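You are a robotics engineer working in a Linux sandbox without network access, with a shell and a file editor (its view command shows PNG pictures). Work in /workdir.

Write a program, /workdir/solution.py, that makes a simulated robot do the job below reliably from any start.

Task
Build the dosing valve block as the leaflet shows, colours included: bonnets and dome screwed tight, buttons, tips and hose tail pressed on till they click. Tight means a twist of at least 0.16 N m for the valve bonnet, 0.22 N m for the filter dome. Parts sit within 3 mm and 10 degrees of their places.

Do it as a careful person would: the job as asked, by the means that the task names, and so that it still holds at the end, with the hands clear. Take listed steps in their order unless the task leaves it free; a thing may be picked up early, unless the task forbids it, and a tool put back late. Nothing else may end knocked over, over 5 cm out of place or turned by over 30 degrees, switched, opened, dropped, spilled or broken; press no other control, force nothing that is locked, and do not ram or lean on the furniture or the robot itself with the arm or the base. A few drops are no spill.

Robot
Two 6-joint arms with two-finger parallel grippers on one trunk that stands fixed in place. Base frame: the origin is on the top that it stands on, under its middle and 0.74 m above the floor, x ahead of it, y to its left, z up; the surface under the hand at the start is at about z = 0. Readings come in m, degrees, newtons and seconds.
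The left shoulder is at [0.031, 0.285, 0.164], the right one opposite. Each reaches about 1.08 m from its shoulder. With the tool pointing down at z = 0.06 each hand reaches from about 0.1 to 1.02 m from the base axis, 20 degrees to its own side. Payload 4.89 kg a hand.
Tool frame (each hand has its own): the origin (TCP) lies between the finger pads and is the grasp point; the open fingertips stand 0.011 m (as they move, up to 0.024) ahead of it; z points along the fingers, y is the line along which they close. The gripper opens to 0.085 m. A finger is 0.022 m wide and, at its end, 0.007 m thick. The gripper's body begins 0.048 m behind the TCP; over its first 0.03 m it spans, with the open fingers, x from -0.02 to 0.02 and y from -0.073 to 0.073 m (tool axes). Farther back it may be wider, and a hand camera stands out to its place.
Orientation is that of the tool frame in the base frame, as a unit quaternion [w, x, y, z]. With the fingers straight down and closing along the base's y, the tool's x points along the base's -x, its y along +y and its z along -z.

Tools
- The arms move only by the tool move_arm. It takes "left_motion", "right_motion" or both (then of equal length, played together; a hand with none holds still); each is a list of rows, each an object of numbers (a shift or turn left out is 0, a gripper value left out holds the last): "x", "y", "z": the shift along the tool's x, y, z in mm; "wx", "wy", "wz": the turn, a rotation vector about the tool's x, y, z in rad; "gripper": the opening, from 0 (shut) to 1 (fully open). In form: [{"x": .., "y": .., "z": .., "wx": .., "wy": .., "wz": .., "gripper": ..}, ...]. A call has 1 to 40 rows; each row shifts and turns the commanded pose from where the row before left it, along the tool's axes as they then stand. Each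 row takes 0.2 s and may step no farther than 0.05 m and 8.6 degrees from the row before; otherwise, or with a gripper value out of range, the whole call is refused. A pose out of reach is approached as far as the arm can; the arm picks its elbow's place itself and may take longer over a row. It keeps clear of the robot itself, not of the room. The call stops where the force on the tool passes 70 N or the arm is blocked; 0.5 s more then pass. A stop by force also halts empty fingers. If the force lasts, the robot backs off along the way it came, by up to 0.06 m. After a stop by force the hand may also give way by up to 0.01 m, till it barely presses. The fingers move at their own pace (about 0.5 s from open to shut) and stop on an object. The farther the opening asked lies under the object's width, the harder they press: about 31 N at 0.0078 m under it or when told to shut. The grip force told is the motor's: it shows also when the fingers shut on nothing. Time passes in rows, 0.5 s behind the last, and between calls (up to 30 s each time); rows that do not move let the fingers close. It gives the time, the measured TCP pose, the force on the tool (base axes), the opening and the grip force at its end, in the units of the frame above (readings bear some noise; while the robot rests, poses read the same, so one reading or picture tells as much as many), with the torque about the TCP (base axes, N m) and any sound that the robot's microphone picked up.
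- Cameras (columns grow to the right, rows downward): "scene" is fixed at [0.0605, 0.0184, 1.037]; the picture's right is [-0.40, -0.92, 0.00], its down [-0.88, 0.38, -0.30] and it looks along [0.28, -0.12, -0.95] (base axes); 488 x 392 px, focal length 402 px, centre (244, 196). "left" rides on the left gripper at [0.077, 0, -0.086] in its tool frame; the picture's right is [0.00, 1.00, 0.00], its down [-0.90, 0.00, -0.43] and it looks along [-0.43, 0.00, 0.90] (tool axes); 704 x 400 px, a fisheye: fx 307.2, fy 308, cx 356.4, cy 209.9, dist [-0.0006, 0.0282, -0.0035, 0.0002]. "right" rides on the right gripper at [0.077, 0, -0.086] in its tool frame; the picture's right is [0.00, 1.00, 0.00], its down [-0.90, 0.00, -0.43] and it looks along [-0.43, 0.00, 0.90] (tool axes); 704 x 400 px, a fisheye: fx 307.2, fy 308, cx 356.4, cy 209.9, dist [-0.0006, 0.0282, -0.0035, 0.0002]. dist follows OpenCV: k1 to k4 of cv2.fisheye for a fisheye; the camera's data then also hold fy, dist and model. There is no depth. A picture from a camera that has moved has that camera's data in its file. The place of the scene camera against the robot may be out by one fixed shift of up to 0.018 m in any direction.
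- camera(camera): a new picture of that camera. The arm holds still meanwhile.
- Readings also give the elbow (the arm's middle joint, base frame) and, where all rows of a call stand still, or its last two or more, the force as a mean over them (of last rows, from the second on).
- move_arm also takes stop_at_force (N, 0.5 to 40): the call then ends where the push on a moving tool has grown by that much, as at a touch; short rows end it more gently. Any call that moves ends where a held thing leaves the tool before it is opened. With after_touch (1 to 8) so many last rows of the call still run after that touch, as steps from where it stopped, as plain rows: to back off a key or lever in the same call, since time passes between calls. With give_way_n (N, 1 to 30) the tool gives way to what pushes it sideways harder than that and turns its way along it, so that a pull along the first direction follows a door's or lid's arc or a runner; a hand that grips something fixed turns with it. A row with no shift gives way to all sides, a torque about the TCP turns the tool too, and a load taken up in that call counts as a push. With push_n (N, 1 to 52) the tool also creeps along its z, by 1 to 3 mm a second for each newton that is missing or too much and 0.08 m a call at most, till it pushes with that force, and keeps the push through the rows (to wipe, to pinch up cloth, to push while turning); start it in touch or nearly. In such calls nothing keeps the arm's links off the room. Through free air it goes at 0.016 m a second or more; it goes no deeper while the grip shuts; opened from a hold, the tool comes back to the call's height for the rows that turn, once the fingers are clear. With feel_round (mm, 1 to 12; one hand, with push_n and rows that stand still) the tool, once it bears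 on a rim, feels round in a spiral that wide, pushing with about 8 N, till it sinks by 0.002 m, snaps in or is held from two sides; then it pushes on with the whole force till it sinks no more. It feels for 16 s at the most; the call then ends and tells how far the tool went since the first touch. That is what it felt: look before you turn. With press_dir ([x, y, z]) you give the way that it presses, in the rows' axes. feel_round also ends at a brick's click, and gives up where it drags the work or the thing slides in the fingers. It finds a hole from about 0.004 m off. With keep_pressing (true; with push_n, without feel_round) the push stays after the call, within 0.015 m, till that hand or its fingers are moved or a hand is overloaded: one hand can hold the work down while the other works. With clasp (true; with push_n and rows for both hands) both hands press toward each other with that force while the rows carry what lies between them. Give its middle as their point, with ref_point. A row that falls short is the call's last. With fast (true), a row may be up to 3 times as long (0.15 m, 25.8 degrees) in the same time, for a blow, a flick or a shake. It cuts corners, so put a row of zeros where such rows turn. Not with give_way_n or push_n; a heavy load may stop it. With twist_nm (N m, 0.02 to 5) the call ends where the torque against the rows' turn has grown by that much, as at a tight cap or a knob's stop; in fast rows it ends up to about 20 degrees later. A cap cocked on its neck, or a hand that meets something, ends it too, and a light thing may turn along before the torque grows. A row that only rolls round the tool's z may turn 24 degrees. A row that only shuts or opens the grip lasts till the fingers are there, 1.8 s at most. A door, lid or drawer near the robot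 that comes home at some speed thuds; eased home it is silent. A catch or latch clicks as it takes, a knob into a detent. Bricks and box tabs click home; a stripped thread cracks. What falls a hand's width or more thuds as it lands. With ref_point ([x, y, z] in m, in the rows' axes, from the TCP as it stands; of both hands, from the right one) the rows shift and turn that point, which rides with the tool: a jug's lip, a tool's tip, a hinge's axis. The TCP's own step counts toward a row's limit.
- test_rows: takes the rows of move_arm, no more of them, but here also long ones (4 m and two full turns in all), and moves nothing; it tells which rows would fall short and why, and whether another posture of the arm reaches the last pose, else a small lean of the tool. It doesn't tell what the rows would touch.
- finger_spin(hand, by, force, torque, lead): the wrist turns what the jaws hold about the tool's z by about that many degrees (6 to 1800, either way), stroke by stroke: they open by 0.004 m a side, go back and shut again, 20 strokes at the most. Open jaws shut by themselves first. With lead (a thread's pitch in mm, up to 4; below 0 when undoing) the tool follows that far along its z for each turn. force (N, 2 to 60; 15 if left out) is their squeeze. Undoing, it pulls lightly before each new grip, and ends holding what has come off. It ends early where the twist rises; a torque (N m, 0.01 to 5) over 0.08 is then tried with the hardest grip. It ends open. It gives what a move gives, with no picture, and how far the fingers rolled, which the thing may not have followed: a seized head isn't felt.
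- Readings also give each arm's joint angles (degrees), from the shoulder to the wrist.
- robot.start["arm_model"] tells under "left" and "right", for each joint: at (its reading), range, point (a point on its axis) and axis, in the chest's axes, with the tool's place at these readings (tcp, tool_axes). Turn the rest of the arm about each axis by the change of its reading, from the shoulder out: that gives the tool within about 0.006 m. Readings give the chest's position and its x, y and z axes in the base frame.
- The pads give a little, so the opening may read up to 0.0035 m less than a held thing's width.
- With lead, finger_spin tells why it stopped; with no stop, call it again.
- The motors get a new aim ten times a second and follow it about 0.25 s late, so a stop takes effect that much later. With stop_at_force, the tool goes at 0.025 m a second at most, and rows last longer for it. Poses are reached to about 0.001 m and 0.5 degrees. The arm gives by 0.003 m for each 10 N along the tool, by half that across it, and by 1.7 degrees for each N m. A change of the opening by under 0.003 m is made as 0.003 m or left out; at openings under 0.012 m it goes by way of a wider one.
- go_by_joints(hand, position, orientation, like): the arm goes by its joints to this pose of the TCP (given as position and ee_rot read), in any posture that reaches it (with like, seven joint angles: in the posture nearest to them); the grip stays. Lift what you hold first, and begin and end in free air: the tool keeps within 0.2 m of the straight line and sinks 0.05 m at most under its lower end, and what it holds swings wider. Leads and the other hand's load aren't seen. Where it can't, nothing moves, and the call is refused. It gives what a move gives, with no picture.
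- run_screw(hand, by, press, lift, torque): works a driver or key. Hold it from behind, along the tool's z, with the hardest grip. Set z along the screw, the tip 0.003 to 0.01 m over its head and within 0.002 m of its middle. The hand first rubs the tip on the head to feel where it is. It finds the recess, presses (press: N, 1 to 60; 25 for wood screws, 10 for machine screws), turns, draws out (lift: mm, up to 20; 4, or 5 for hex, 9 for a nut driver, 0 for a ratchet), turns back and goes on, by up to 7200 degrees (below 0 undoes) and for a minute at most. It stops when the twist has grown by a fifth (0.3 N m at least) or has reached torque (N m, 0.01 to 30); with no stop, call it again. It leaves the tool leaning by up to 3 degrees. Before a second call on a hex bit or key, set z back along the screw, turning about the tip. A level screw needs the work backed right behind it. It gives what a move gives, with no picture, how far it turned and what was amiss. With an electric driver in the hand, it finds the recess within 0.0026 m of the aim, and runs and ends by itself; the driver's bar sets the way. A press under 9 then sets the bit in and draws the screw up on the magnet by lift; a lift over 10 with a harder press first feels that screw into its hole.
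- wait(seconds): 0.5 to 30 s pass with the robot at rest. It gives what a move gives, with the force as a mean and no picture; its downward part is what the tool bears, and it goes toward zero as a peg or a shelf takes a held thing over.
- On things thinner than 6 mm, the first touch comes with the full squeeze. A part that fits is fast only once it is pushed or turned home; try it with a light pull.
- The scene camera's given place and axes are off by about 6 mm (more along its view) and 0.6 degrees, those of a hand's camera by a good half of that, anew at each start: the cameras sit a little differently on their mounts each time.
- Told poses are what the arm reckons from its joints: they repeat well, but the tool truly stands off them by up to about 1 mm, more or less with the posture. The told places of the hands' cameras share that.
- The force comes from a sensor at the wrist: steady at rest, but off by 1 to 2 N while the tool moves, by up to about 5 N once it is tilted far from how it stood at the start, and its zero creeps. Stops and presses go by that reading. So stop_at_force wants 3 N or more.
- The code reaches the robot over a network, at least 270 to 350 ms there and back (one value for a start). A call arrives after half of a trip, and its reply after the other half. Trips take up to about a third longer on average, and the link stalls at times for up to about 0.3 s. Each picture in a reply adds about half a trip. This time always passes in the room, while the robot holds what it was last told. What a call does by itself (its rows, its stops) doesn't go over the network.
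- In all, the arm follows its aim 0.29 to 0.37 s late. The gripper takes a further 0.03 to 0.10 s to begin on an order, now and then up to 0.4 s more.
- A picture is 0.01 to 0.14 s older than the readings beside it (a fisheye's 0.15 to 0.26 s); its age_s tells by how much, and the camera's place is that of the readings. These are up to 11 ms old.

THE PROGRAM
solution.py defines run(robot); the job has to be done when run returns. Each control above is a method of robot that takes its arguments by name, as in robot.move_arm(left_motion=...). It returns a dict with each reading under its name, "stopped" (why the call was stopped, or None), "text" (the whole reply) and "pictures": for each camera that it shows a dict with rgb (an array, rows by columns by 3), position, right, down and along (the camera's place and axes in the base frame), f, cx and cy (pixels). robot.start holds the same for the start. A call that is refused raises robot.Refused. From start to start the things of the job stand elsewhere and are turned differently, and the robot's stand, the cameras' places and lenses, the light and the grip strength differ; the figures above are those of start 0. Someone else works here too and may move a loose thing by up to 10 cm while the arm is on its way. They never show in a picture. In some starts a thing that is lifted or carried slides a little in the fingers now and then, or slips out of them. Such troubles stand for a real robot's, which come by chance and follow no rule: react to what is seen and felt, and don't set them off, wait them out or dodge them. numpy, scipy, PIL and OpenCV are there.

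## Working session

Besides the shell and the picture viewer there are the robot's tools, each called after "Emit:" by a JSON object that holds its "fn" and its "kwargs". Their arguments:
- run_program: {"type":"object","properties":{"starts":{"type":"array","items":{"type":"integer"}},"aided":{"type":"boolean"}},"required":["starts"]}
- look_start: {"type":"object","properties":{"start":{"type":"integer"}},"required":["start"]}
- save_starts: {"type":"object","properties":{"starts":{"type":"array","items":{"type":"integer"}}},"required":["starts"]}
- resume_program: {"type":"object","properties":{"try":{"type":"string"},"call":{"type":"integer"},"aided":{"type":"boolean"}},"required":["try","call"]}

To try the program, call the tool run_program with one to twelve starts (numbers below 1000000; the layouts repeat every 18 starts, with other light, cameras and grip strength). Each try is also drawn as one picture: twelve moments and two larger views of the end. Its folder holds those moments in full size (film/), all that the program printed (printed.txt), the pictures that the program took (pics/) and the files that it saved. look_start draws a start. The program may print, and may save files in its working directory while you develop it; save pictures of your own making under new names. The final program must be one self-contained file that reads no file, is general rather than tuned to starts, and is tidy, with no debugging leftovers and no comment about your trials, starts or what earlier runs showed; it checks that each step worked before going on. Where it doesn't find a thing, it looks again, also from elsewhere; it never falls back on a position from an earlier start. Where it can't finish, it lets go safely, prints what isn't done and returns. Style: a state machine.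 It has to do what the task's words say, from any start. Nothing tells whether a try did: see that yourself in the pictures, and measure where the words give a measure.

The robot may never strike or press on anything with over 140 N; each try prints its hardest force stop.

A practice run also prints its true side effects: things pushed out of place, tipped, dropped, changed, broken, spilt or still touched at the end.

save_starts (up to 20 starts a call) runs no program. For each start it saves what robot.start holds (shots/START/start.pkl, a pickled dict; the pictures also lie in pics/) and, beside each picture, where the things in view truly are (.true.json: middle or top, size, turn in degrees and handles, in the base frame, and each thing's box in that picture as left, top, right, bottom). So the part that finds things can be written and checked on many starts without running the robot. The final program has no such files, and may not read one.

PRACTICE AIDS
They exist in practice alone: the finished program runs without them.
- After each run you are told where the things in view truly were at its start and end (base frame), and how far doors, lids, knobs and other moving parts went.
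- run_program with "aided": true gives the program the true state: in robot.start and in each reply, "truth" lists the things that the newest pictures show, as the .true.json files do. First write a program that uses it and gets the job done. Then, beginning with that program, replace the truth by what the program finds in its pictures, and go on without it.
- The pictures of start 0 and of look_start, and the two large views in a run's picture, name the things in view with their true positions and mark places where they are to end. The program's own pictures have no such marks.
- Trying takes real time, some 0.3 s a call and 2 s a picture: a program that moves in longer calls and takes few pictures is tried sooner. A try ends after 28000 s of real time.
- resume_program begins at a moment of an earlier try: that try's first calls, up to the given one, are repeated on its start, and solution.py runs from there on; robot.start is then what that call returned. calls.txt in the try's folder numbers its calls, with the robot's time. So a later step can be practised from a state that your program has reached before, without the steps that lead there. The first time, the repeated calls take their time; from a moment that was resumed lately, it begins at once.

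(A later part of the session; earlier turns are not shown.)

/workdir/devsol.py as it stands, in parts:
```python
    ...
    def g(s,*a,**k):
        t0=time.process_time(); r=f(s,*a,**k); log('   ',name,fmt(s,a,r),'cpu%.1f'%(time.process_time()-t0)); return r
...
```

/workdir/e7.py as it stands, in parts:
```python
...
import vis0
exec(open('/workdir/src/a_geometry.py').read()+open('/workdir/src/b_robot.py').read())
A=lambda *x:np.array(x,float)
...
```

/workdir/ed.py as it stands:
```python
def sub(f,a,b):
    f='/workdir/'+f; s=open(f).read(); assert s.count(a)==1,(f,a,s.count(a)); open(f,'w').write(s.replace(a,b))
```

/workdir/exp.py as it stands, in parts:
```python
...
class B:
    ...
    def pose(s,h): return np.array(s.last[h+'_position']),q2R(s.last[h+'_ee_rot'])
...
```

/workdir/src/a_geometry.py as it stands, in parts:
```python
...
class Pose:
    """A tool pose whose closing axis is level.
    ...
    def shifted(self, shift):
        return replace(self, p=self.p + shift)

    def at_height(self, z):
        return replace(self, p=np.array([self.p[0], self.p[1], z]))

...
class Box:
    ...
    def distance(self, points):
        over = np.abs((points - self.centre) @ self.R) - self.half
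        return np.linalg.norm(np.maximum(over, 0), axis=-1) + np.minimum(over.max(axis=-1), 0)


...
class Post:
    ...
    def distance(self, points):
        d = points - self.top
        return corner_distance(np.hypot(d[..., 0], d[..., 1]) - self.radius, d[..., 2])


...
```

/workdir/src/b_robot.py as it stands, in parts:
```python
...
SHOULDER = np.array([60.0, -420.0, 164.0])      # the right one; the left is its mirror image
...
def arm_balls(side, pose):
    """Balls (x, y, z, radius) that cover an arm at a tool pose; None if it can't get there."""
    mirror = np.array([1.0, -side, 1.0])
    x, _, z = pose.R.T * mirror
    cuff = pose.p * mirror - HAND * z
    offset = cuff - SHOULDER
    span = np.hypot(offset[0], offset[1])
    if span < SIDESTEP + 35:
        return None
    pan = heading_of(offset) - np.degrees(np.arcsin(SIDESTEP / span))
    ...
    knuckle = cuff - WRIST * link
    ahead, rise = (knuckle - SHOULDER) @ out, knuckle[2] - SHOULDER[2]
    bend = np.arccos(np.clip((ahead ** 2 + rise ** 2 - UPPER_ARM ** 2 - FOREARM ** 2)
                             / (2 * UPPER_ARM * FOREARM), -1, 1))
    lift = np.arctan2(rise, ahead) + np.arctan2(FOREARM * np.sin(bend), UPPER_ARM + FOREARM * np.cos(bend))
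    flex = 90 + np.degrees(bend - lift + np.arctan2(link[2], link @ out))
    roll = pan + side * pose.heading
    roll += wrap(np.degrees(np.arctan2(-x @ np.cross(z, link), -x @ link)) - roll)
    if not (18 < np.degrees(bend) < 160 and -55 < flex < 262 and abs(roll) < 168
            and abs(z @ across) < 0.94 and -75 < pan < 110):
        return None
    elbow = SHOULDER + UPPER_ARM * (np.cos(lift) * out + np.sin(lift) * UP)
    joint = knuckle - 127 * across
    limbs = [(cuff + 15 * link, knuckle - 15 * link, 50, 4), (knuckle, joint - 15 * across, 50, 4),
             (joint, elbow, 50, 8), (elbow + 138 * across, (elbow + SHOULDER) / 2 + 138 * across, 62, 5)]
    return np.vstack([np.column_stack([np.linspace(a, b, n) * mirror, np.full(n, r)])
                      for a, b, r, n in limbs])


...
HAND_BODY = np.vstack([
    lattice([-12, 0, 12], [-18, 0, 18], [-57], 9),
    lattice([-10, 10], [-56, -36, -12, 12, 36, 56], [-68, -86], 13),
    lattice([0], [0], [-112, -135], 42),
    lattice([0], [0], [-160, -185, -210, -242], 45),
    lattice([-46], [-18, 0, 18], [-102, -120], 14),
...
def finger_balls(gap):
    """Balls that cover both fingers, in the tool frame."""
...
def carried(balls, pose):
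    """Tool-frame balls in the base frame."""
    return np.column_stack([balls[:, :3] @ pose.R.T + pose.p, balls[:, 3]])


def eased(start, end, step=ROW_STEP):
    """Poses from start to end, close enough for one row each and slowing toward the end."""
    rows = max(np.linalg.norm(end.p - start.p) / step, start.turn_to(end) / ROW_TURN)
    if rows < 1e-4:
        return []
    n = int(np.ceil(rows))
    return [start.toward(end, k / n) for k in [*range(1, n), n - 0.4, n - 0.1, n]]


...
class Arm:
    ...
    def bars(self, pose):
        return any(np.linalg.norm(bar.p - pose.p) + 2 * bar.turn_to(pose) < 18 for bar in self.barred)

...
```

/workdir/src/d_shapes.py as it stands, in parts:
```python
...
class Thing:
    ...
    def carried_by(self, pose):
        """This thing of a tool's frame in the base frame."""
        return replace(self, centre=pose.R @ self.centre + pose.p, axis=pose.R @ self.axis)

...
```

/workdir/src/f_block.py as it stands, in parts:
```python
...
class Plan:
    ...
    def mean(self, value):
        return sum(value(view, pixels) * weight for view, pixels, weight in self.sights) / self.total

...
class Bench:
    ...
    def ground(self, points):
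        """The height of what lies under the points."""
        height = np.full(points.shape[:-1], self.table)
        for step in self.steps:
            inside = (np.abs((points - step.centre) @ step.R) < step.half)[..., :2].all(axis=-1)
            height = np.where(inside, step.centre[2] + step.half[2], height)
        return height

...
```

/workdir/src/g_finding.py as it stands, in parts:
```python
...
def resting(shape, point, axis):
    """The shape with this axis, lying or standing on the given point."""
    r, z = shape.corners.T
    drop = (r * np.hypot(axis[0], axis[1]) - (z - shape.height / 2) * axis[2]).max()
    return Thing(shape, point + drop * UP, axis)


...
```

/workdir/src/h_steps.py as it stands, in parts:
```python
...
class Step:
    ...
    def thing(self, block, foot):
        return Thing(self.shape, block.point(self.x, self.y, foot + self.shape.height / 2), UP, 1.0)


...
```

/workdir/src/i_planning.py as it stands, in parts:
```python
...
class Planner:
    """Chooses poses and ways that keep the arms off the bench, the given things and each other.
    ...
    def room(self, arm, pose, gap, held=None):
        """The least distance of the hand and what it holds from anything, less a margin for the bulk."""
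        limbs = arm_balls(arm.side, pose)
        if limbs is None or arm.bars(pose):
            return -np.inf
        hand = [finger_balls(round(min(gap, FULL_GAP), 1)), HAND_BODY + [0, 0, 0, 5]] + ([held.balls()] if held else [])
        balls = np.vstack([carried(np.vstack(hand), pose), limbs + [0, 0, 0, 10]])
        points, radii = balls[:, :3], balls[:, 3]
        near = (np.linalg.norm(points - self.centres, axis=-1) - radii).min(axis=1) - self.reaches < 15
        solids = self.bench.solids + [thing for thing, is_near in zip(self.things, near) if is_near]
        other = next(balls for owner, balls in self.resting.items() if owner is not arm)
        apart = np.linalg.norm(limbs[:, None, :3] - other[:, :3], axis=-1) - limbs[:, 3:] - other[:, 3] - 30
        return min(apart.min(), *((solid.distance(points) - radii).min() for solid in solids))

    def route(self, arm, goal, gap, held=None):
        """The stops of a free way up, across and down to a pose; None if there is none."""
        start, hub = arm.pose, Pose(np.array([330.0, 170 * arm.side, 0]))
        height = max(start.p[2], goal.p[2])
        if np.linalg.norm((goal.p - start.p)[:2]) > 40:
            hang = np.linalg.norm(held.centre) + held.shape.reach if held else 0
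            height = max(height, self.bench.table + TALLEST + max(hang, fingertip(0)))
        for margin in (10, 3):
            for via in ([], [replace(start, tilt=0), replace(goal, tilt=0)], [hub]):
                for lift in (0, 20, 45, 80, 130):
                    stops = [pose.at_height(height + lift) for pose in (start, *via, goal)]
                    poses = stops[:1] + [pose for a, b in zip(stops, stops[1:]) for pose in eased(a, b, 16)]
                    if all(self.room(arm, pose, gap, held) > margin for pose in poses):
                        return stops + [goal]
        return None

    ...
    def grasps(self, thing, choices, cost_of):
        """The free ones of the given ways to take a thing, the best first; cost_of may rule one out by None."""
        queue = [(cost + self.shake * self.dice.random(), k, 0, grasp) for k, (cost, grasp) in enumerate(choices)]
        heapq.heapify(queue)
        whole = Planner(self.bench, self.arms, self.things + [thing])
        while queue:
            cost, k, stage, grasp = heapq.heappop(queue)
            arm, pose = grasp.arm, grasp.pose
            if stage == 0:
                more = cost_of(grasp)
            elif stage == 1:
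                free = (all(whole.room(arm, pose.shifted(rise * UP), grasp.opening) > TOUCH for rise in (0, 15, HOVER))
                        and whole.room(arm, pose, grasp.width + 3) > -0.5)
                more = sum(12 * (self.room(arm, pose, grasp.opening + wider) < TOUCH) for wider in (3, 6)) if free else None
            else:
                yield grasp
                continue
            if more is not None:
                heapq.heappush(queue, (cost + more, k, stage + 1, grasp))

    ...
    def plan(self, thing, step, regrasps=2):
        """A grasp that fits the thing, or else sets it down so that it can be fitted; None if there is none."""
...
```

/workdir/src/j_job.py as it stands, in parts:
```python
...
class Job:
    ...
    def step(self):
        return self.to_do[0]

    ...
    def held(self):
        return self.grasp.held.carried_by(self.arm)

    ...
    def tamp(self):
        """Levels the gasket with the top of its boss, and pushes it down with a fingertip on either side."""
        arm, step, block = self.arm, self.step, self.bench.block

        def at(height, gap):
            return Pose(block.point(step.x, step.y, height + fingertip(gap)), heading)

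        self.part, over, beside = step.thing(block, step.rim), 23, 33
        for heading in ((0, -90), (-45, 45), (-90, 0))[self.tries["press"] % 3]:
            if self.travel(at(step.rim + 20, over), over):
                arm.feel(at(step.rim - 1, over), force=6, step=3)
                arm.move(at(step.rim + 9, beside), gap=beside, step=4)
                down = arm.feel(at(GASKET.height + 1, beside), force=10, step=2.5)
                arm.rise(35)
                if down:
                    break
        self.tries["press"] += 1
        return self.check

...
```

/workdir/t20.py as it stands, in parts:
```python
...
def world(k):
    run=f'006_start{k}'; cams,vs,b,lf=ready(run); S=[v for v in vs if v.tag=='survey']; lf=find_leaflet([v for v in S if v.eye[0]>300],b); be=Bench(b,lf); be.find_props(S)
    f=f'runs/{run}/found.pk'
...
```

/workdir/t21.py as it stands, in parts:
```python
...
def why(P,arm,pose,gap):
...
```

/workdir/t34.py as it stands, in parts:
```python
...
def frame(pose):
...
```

```bash
cd /workdir; cat > e1.py <<'E'
from ed import sub
sub('src/b_robot.py','''    if not (18 < np.degrees(bend) < 160 and -55 < flex < 262 and abs(roll) < 168
            and abs(z @ across) < 0.94 and -75 < pan < 110):''','''    if not (18 < np.degrees(bend) < 158.5 and -55 < flex < 262 and abs(roll) < 168
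            and abs(z @ across) < 0.94 and -56 < pan < 75):''')
sub('src/b_robot.py','''             (joint, elbow, 50, 8), (elbow + 138 * across, (elbow + SHOULDER) / 2 + 138 * across, 62, 5)]''','''             (joint, elbow, 50, 8), (elbow + 138 * across, SHOULDER + 138 * across, 62, 10),
             (SHOULDER + 92 * across, SHOULDER, 62, 3)]''')
sub('src/b_robot.py','''    """Balls (x, y, z, radius) that cover an arm at a tool pose; None if it can't get there."""''','''    """Balls (x, y, z, radius) that cover an arm from wrist to shoulder; None if it can't get to this tool pose."""''')
sub('src/b_robot.py','''def eased(start''','''def gap_between(balls, others):
    return float((np.linalg.norm(balls[:, None, :3] - others[:, :3], axis=-1) - balls[:, 3:] - others[:, 3]).min())


def eased(start''')
sub('src/i_planning.py','''        balls = np.vstack([carried(np.vstack(hand), pose), limbs + [0, 0, 0, 10]])
''','''        hand = carried(np.vstack(hand), pose)
        balls = np.vstack([hand, limbs[:-4] + [0, 0, 0, 10]])
''')
sub('src/i_planning.py','''        apart = np.linalg.norm(limbs[:, None, :3] - other[:, :3], axis=-1) - limbs[:, 3:] - other[:, 3] - 30
        return min(apart.min(), *((solid.distance(points) - radii).min() for solid in solids))''','''        return min(gap_between(limbs, other) - 30, gap_between(hand, limbs[-8:]) - 14,
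                   *((solid.distance(points) - radii).min() for solid in solids))''')
sub('src/i_planning.py','''        start, hub = arm.pose, Pose(np.array([330.0, 170 * arm.side, 0]))
''','''        if arm.bars(goal):
            return None
        start, hub = arm.pose, Pose(np.array([330.0, 170 * arm.side, 0]))
''')
sub('src/j_job.py','step.thing(block, step.rim), 23, 33\n','step.thing(block, step.rim), 23, 33.5\n')
E
python e1.py; cat > t36.py <<'E'
from t34 import *
def ok(P):
    l=arm_balls(-1,P)
    if l is None: return False
    h=carried(np.vstack([finger_balls(40.),HAND_BODY+[0,0,0,5]]),P)
    return gap_between(h,l[-8:])-14>0.7
print('free poses ok',np.mean([ok(P) for P in F]))
bad=[Pose(p,h,t) for p,h,t,n,txt in D if 'every' not in txt]
print('bad poses passed',sum(ok(P) for P in bad),len(bad))
print('boundary -10 passed',sum(ok(P.shifted(-10*UP)) for P in B),len(B))
for P in bad:
    if ok(P): print(P.p,P.heading,P.tilt,[d[4][27:110] for d in D if d[0] is P.p][0], frame(P)['pan'])
E
python t36.py | cut -c1-170 | head -50; ls t2*.py; sed -n 1,40p t21.py
```

```text
227 657
free poses ok 0.9665144596651446
bad poses passed 19 243
boundary -10 passed 52 227
[168. -92.  30.] 150.0 40 : row 6 (row 6: the arm would meet the robot's body; short by 0.039 m and 0.0 degre 74.58205298569652
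[ 284. -480.   30.] -180.0 -40 : row 5, 6 (row 5: joint 6 at its end (1 is at the shoulder); short by 0.001 m and  -29.289862214389192
[ 276. -443.   30.] -180.0 -12 : row 5, 6 (row 5: joint 6 at its end (1 is at the shoulder); short by 0.001 m and  -34.92798530560447
[ 230. -109.   30.] 15.0 -55 : row 4 (row 4: the arm would meet the robot's body; short by 0.02 m and 0.0 degree 63.80921876238399
[ 357. -514.   30.] -180.0 0 : row 5, 6 (row 5: joint 6 at its end (1 is at the shoulder); short by 0.001 m and  -42.89312625745564
[ 371. -516.   30.] -180.0 -55 : row 5, 6 (row 5: joint 6 at its end (1 is at the shoulder); short by 0.001 m and  -25.563781451917887
[208.  -7.  30.] 105.0 40 : row 4 (row 4: the arm would meet the other arm; short by 0.005 m and 0.0 degrees; 65.76288365212994
[ 164. -457.   30.] -180.0 -40 : row 5, 6, 7 (row 5: joint 6 at its end (1 is at the shoulder); short by 0.001 m a -38.802734067548414
[ 158. -494.   30.] -15.0 55 : row 4 (row 4: the arm would meet the robot's body; short by 0.058 m and 0.0 degre -48.35200942083408
[ 159. -360.   30.] 30.0 55 : row 4 (row 4: the arm would meet the robot's body; short by 0.061 m and 0.0 degre 5.287799099905715
[ 279. -369.   30.] 105.0 -55 : row 5 (row 5: the arm would meet the robot's body; short by 0.173 m and 0.0 degre -53.500714131051666
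[ 115. -307.   30.] -120.0 -55 : row 5 (row 5: the arm would meet the robot's body; short by 0.052 m and 0.0 degre 37.13727647344281
[ 394. -130.   30.] 30.0 -55 : row 4 (row 4: the arm would meet the robot's body; short by 0.009 m and 0.0 degre 17.429295569221928
[ 127. -172.   30.] -30.0 55 : row 4 (row 4: the arm would meet the robot's body; short by 0.103 m and 0.0 degre 3.5797384709828712
[ 233. -453.   30.] -180.0 -40 : row 5, 6 (row 5: joint 6 at its end (1 is at the shoulder); short by 0.001 m and  -29.55547814543083
[ 307. -513.   30.] -180.0 0 : row 5, 6 (row 5: joint 6 at its end (1 is at the shoulder); short by 0.001 m and  -51.06409871917509
[ 186. -298.   30.] -30.0 55 : row 4 (row 4: the arm would meet the robot's body; short by 0.231 m and 0.0 degre -22.240729445657916
[ 279. -428.   30.] -180.0 -40 : row 5, 6 (row 5: joint 6 at its end (1 is at the shoulder); short by 0.001 m and  -22.02000951246513
[ 394. -518.   30.] -180.0 -40 : row 5, 6 (row 5: joint 6 at its end (1 is at the shoulder); short by 0.001 m and  -26.810010488776392
t2.py
t20.py
t21.py
t22.py
t23.py
t24.py
t25.py
t26.py
from t20 import *
def why(P,arm,pose,gap):
    limbs=arm_balls(arm.side,pose)
    if limbs is None: return 'reach'
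    o=[]
    for nmb,balls in(('fing',carried(finger_balls(round(gap,1)),pose)),('body',carried(HAND_BODY+[0,0,0,5],pose)),('limb',limbs+[0,0,0,10])):
        names=['top','mat','base','block','panel','lfoot','b1','b2','b3','sh1','sh2','mast','stands','byst']+[t.shape.name for t in P.things]
        for n,s in zip(names,P.bench.solids+P.things):
            d=(s.distance(balls[:,:3])-balls[:,3]).min()
            if d<TOUCH: o.append('%s-%s%.1f'%(nmb,n,d))
    return ' '.join(o)
if __name__=='__main__':
  for k,sh,near in((7,BONNET,(498,149)),(11,TIPS['purple'],None),(4,SPRING,(434,220))):
    be,arms,loose=world(k)
    c=[x for x in loose if x.shape is sh]; t=c[0] if near is None else min(c,key=lambda x:np.linalg.norm(x.centre[:2]-near)); loose.remove(t); print(k,t.centre,t.axis,be.leaflet.origin,be.leaflet.heading)
    t.centre[2]=max(t.centre[2],resting(t.shape,A(*t.centre[:2],be.ground(t.centre)),t.axis).centre[2])
    print([(x.shape.name,x.centre.round()) for x in loose if np.linalg.norm(x.centre-t.centre)<70])
    P=Planner(be,arms,loose); ch=P.choices(t); print(len(ch)); PW=Planner(be,arms,loose+[t]); seen=set()
    for c,g in sorted(ch,key=lambda x:x[0]):
        key=(g.arm.name,round(g.pose.heading),g.pose.tilt)
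        if key in seen or g.pose.tilt%20 or (t.lean<5 and (g.pose.tilt or g.pose.heading%30 or abs(g.pose.heading)>90)): continue
        w=why(PW,g.arm,g.pose,g.opening)
        if w=='reach': continue
        seen.add(key); print('%.1f'%c,g.arm.name,g.pose.p.round(),round(g.pose.heading),g.pose.tilt,round(g.opening),w)
        if len(seen)>22: break
```

```bash
cd /workdir; cat t20.py; export OMP_NUM_THREADS=1 OPENBLAS_NUM_THREADS=1; (timeout 550 python t20.py 0 1 2 3 4 5 6 7 8 > /tmp/a.txt 2>&1 & timeout 550 python t20.py 9 10 11 12 13 14 15 16 17 > /tmp/b.txt 2>&1; wait); cat /tmp/a.txt /tmp/b.txt | cut -c1-220 | head -90
```

```text
from pf import *
import collections
W=collections.Counter(s.shape for s in STEPS); nm=lambda s:s.paint+' '+s.name
class FA:
    def __init__(s,name,cam): s.name=name; s.side=1 if name=='left' else -1; s.rest=s.pose=Pose(A(480,500*s.side,360),25*s.side); s.camera=cam; s.parked=False
def world(k):
    run=f'006_start{k}'; cams,vs,b,lf=ready(run); S=[v for v in vs if v.tag=='survey']; lf=find_leaflet([v for v in S if v.eye[0]>300],b); be=Bench(b,lf); be.find_props(S)
    f=f'runs/{run}/found.pk'
    if not os.path.exists(f+'3'): pickle.dump([(SHAPES.index(t.shape),t.centre,t.axis,t.score) for t in Finder(be,S).survey(W,[])],open(f+'3','wb'))
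    return be,[FA(h,cams[h]) for h in('right','left')],[Thing(SHAPES[i],c,a,s) for i,c,a,s in pickle.load(open(f+'3','rb'))]
if __name__=='__main__':
  for k in sys.argv[1:]:
    be,arms,loose=world(k); placed=[]; out=[]; t00=time.time()
    for st in STEPS:
        t=[x for x in loose if x.shape is st.shape][0]; loose.remove(t)
        if t.shape is SPRING and t.axis[2]<0: t.axis=-t.axis
        if t.shape is SPRING: t=resting(SPRING,A(*t.centre[:2],be.ground(t.centre)),UP)
        t.centre[2]=max(t.centre[2],resting(t.shape,A(*t.centre[:2],be.ground(t.centre)),t.axis).centre[2])
        for it in range(3):
            t0=time.time(); P=Planner(be,arms,loose+placed); g=P.plan(t,st)
            if not g: out.append(f'NONE {st} {t.centre.round()} {t.axis}'); break
            a=g.arm; hov=g.pose.shifted(45*UP); a.pose=a.rest; r1=Planner(be,arms,loose+placed+[t]).route(a,hov,g.opening); a.pose=g.pose; r2=P.route(a,g.goal.shifted(UP*(10 if g.staged else st.rim-st.caught+CLEAR)),g.width,g.held)
            if t.lean>8 or abs(g.pose.tilt)>12 or g.goal.heading or not r1 or not r2 or g.opening-g.width<10 or time.time()-t0>3: out.append('%s %s l%.0f h%.0f t%.0f o%.0f>%s h%.0f t%.0f r%s%s %.0fs'%(st.shape.name,a.name[0],t.lean,g.pose.heading,g.pose.tilt,g.opening-g.width,'S' if g.staged else '',g.goal.heading,g.goal.tilt,r1 and len(r1),r2 and len(r2),time.time()-t0))
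            if not g.staged: break
            t=g.held.carried_by(g.goal)
        placed.append(st.thing(be.block,st.home))
    print(k,'%.0fs'%(time.time()-t00),' | '.join(out),flush=True)
Traceback (most recent call last):
  File "/workdir/t20.py", line 20, in <module>
    t0=time.time(); P=Planner(be,arms,loose+placed); g=P.plan(t,st)
                                                       ~~~~~~^^^^^^
  File "SRC", line 1441, in plan
  File "SRC", line 1323, in grasps
  File "SRC", line 1323, in <genexpr>
  File "SRC", line 1267, in room
AttributeError: 'FA' object has no attribute 'bars'
Traceback (most recent call last):
  File "/workdir/t20.py", line 20, in <module>
    t0=time.time(); P=Planner(be,arms,loose+placed); g=P.plan(t,st)
                                                       ~~~~~~^^^^^^
  File "SRC", line 1441, in plan
  File "SRC", line 1323, in grasps
  File "SRC", line 1323, in <genexpr>
  File "SRC", line 1267, in room
AttributeError: 'FA' object has no attribute 'bars'
```

```bash
cd /workdir; sed -i 's/s.parked=False$/s.parked=False; s.bars=lambda p:False/' t20.py; export OMP_NUM_THREADS=1 OPENBLAS_NUM_THREADS=1; (timeout 550 python t20.py 0 1 2 3 4 5 6 7 8 > /tmp/a.txt 2>&1 & timeout 550 python t20.py 9 10 11 12 13 14 15 16 17 > /tmp/b.txt 2>&1; wait); cat /tmp/a.txt /tmp/b.txt | cut -c1-520 | head -90
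```

```text
0 145s NONE gasket (left) [ 255. -165.   18.] [-0.  0.  1.] | NONE seat (middle) [305. 116.  16.] [-0.  0.  1.] | NONE seat (right) [ 146. -242.    7.] [-0.  0.  1.] | NONE filter (left) [ 175. -181.   21.] [ 0. -0.  1.] | NONE blue stem (middle) [432.  95.  45.] [ 0. -0.  1.] | NONE red stem (right) [ 465. -305.   45.] [-0.  0.  1.] | NONE spring (middle) [ 465. -375.   19.] [0. 0. 1.] | NONE spring (right) [495. -81.  19.] [0. 0. 1.] | NONE dome (left) [435. 256.  38.] [-0.02  0.02  1.  ] | NONE bonnet (middle) [
1 138s NONE gasket (left) [ 255. -115.   18.] [0. 0. 1.] | NONE seat (middle) [216. -60.  16.] [0. 0. 1.] | NONE seat (right) [305. 165.  16.] [-0.  0.  1.] | NONE filter (left) [ 323. -298.   30.] [-0. -0.  1.] | NONE blue stem (middle) [413. 220.  45.] [-0.  0.  1.] | NONE red stem (right) [ 465. -255.   45.] [-0.  0.  1.] | NONE spring (middle) [493. 200.  19.] [0. 0. 1.] | NONE spring (right) [ 465. -324.   19.] [0. 0. 1.] | NONE dome (left) [434. 305.  37.] [-0. -0.  1.] | NONE bonnet (middle) [ 365. -345.   3
2 138s NONE gasket (left) [ 255. -165.   18.] [-0. -0.  1.] | NONE seat (middle) [305. 114.  16.] [-0. -0.  1.] | NONE seat (right) [288. -99.  16.] [-0. -0.  1.] | NONE filter (left) [ 134. -162.   21.] [0. 0. 1.] | NONE blue stem (middle) [460. 170.  45.] [0. 0. 1.] | NONE red stem (right) [ 465. -305.   45.] [-0.  0.  1.] | NONE spring (middle) [537. 141.  10.] [0. 0. 1.] | NONE spring (right) [ 465. -375.   19.] [0. 0. 1.] | NONE dome (left) [434. 255.  37.] [-0.01  0.01  1.  ] | NONE bonnet (middle) [ 365. -39
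9 140s NONE gasket (left) [ 255. -165.   19.] [-0. -0.  1.] | NONE seat (middle) [213. -98.  16.] [-0.  0.  1.] | NONE seat (right) [305. 115.  16.] [-0.  0.  1.] | NONE filter (left) [ 243. -301.   30.] [-0.  0.  1.] | NONE blue stem (middle) [ 497. -194.   45.] [0. 0. 1.] | NONE red stem (right) [ 465. -306.   45.] [0. 0. 1.] | NONE spring (middle) [422.  92.  19.] [0. 0. 1.] | NONE spring (right) [ 465. -375.   19.] [0. 0. 1.] | NONE dome (left) [435. 255.  37.] [-0.  0.  1.] | NONE bonnet (middle) [ 365. -396. 
Traceback (most recent call last):
  File "/workdir/t20.py", line 13, in <module>
    be,arms,loose=world(k); placed=[]; out=[]; t00=time.time()
                  ~~~~~^^^
  File "/workdir/t20.py", line 7, in world
    run=f'006_start{k}'; cams,vs,b,lf=ready(run); S=[v for v in vs if v.tag=='survey']; lf=find_leaflet([v for v in S if v.eye[0]>300],b); be=Bench(b,lf); be.find_props(S)
                                      ~~~~~^^^^^
  File "/workdir/pf.py", line 58, in ready
    cams,vs=loadrun(run); d,o,hd,mat,lf=pickle.load(open(f'runs/{run}/bench.pk','rb'))
                                                    ~~~~^^^^^^^^^^^^^^^^^^^^^^^^^^^^^
FileNotFoundError: [Errno 2] No such file or directory: 'runs/006_start10/bench.pk'
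```

```bash
cd /workdir; sed -i 's/limbs\[:-4\] + \[0, 0, 0, 10\]/limbs[:-8] + [0, 0, 0, 10]/' src/i_planning.py; grep -n "Post(" src/f_block.py; ls -d runs/006*; export OMP_NUM_THREADS=1 OPENBLAS_NUM_THREADS=1; L=$(ls runs/006*/bench.pk | sed 's/.*start//;s/\/.*//' | sort -n); echo $L; (timeout 550 python t20.py $(echo $L | tr ' ' '\n' | awk 'NR%2==1') > /tmp/a.txt 2>&1 & timeout 550 python t20.py $(echo $L | tr ' ' '\n' | awk 'NR%2==0') > /tmp/b.txt 2>&1; wait); cat /tmp/a.txt /tmp/b.txt | cut -c1-520 | head -90
```

```text
206:        self.bosses = [Post(block.point(0, y, height), 15.8) for y, height in ((LEFT, 18), (MIDDLE, 16), (RIGHT, 16))]
208:                         *self.bosses, *(Post(SHOULDER * [1, side, 1] + 70 * UP, 80) for side in (1, -1)),
209:                         Post(np.array([-20.0, 0, 900]), 70)]
runs/006_start0
runs/006_start1
runs/006_start11
runs/006_start15
runs/006_start17
runs/006_start2
runs/006_start3
runs/006_start4
runs/006_start5
runs/006_start6
runs/006_start7
runs/006_start9
0 1 2 3 4 5 6 7 9 11 15 17
0 3s bonnet l l90 h28 t60 o12>S h30 t-30 r33 0s | tip r l90 h74 t40 o12> h-15 t-50 r33 1s
2 9s bonnet l l91 h57 t0 o12>S h60 t1 r33 5s | bonnet l l90 h-120 t60 o12>S h-120 t-30 r33 0s
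4 7s bonnet l l91 h-77 t30 o12>S h-120 t-61 r33 1s | tip r l91 h61 t0 o12>S h-30 t1 r33 3s | tip r l90 h150 t45 o12> h0 t-45 r33 1s
6 16s NONE seat (right) [ 187. -318.   10.] [0.28 0.11 0.95] | bonnet l l91 h121 t-20 o12>S h60 t71 r33 1s | tip r l90 h21 t20 o12>S h-30 t20 r33 5s | tip r l90 h150 t35 o12> h-15 t-55 r33 1s
9 7s bonnet l l91 h-84 t40 o12>S h-120 t-51 r33 1s | nozzle l l91 h19 t60 o12> h0 t-31 r33 1s | tip r l90 h43 t5 o12>S h-30 t5 r33 2s | tip r l90 h150 t35 o12> h-15 t-55 r33 1s
15 4s seat r l0 h-75 t-25 o12>S h-90 t-25 r33 0s | bonnet l l90 h-42 t55 o12>S h0 t-35 r33 1s | tip r l88 h52 t45 o12> h0 t-43 r33 0s
1 5s tip r l92 h-5 t0 o12>S h0 t2 r33 1s | tip r l90 h180 t45 o12> h0 t-45 rNoneNone 1s
3 5s bonnet l l90 h-70 t35 o12>S h-120 t-55 r33 1s | tip r l93 h-4 t0 o12>S h0 t3 r33 1s | tip r l90 h180 t45 o12> h-15 t-45 rNoneNone 2s
5 11s bonnet l l91 h57 t0 o12>S h60 t1 r33 5s | bonnet l l90 h-120 t50 o12>S h-120 t-40 r33 0s | tip r l89 h50 t5 o12>S h0 t4 r33 2s | tip r l90 h180 t30 o12> h-15 t-60 r33 1s
7 16s bonnet l l90 h-65 t-10 o12>S h-60 t-10 r33 9s | bonnet l l90 h30 t55 o12>S h30 t-35 r33 0s | button r l0 h0 t25 o12> h0 t25 r33 0s | tip r l86 h25 t0 o12>S h30 t0 r33 3s | tip r l86 h-60 t60 o12> h0 t-26 r33 1s
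11 7s filter r l89 h1 t55 o12> h0 t-34 r33 1s | bonnet l l91 h-5 t40 o12>S h0 t-51 r33 1s | NONE purple tip (right) [ 185. -220.    8.] [ 0.72 -0.64  0.28]
17 5s tip r l90 h15 t5 o12>S h-30 t5 r33 2s | tip r l90 h150 t70 o12> h0 t-20 r35 1s
```

```bash
cd /workdir; export OMP_NUM_THREADS=1; cat > t37.py <<'E'
from t21 import *
be,arms,loose=world(1); st=STEPS[-1]; t=[x for x in loose if x.shape is st.shape][0]
placed=[s.thing(be.block,s.home) for s in STEPS[:-1]]
t.centre[2]=max(t.centre[2],resting(t.shape,A(*t.centre[:2],be.ground(t.centre)),t.axis).centre[2])
P=Planner(be,arms,placed); g=P.plan(t,st); t=g.held.carried_by(g.goal); g=P.plan(t,st); print(g.pose,g.goal)
a=g.arm
for z in (0,45,80,100,130,160,200):
    p=g.pose.shifted(z*UP); l=arm_balls(-1,p); h=carried(np.vstack([finger_balls(40.),HAND_BODY+[0,0,0,5]]),p)
    print(z,P.room(a,p,g.opening),why(P,a,p,g.opening),l is not None and gap_between(h,l[-8:])-14)
for hd in range(0,200,15):
    p=Pose(g.pose.p+100*UP,hd,45*hd/180); print(hd,P.room(a,p,g.opening))
E
python t37.py
```

```text
Pose(p=array([ 213.56, -125.11,   34.23]), heading=np.float64(180.0), tilt=45) Pose(p=array([ 354.41, -135.  ,   84.38]), heading=np.int64(0), tilt=-45.00000000000001)
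0 1.1913754778950718 limb-sh1-142.0 104.72034780039988
45 1.295079255480431 limb-sh1-142.0 126.71789517452069
80 1.295079255480431 limb-sh1-142.0 144.39518975622116
100 1.295079255480431 limb-sh1-142.0 155.2349773106829
130 1.295079255480431 limb-sh1-142.0 165.46600654075377
160 1.295079255480431 limb-sh1-142.0 173.32151556209533
200 1.295079255480431 limb-sh1-142.0 187.29619191325423
0 98.39930154070201
15 98.00763919121279
30 98.20563999223512
45 98.87857653474522
60 99.93168580972684
75 88.87156297410294
90 69.8436721661794
105 49.08569938142301
120 27.506703875866833
135 6.642265519787486
150 -11.42739477345232
165 -19.549926253525484
180 1.295079255480431
195 -inf
```

```bash
cd /workdir; cat > e1.py <<'E'
from ed import sub
sub('src/i_planning.py','''                        and whole.room(arm, pose, grasp.width + 3) > -0.5)''','''                        and whole.room(arm, pose, grasp.width + 3) > -0.5
                        and self.room(arm, pose.at_height(190), grasp.opening) > 20)''')
E
python e1.py;  export OMP_NUM_THREADS=1 OPENBLAS_NUM_THREADS=1; (timeout 550 python t20.py 1 3 5 7 > /tmp/a.txt 2>&1 & timeout 550 python t20.py 0 2 4 9 17 > /tmp/b.txt 2>&1; wait); cat /tmp/a.txt /tmp/b.txt | cut -c1-520 | head -90; cat cfg.py; diff solution.py devsol.py
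```

```text
1 4s tip r l92 h-5 t0 o12>S h0 t2 r33 1s | tip r l90 h180 t35 o12> h0 t-55 r33 1s
3 5s bonnet l l90 h-70 t35 o12>S h-120 t-55 r33 1s | tip r l93 h-4 t0 o12>S h0 t3 r33 1s | tip r l90 h180 t35 o12> h-15 t-55 r33 1s
5 12s bonnet l l91 h57 t0 o12>S h60 t1 r33 4s | bonnet l l90 h-120 t50 o12>S h-120 t-40 r33 0s | tip r l89 h50 t5 o12>S h0 t4 r33 3s | tip r l90 h180 t30 o12> h-15 t-60 r33 1s
7 18s bonnet l l90 h-65 t-10 o12>S h-60 t-10 r33 12s | bonnet l l90 h30 t55 o12>S h30 t-35 r33 0s | button r l0 h0 t25 o12> h0 t25 r33 0s | tip r l86 h25 t0 o12>S h30 t0 r33 2s | tip r l86 h-60 t60 o12> h0 t-26 r33 0s
0 3s bonnet l l90 h28 t60 o12>S h30 t-30 r33 0s | tip r l90 h74 t40 o12> h-15 t-50 r33 0s
2 8s bonnet l l91 h57 t0 o12>S h60 t1 r33 5s | bonnet l l90 h-120 t60 o12>S h-120 t-30 r33 0s
4 7s bonnet l l91 h-77 t30 o12>S h-120 t-61 r33 1s | tip r l91 h61 t0 o12>S h-30 t1 r33 3s | tip r l90 h150 t40 o12> h0 t-50 r33 1s
9 7s bonnet l l91 h-84 t40 o12>S h-120 t-51 r33 0s | nozzle l l91 h19 t60 o12> h0 t-31 r33 1s | tip r l90 h43 t5 o12>S h-30 t5 r33 3s | tip r l90 h150 t30 o12> h-15 t-60 r33 1s
17 8s tip r l90 h15 t5 o12>S h-30 t5 r33 4s | tip r l90 h150 t40 o12> h0 t-50 r33 0s
```

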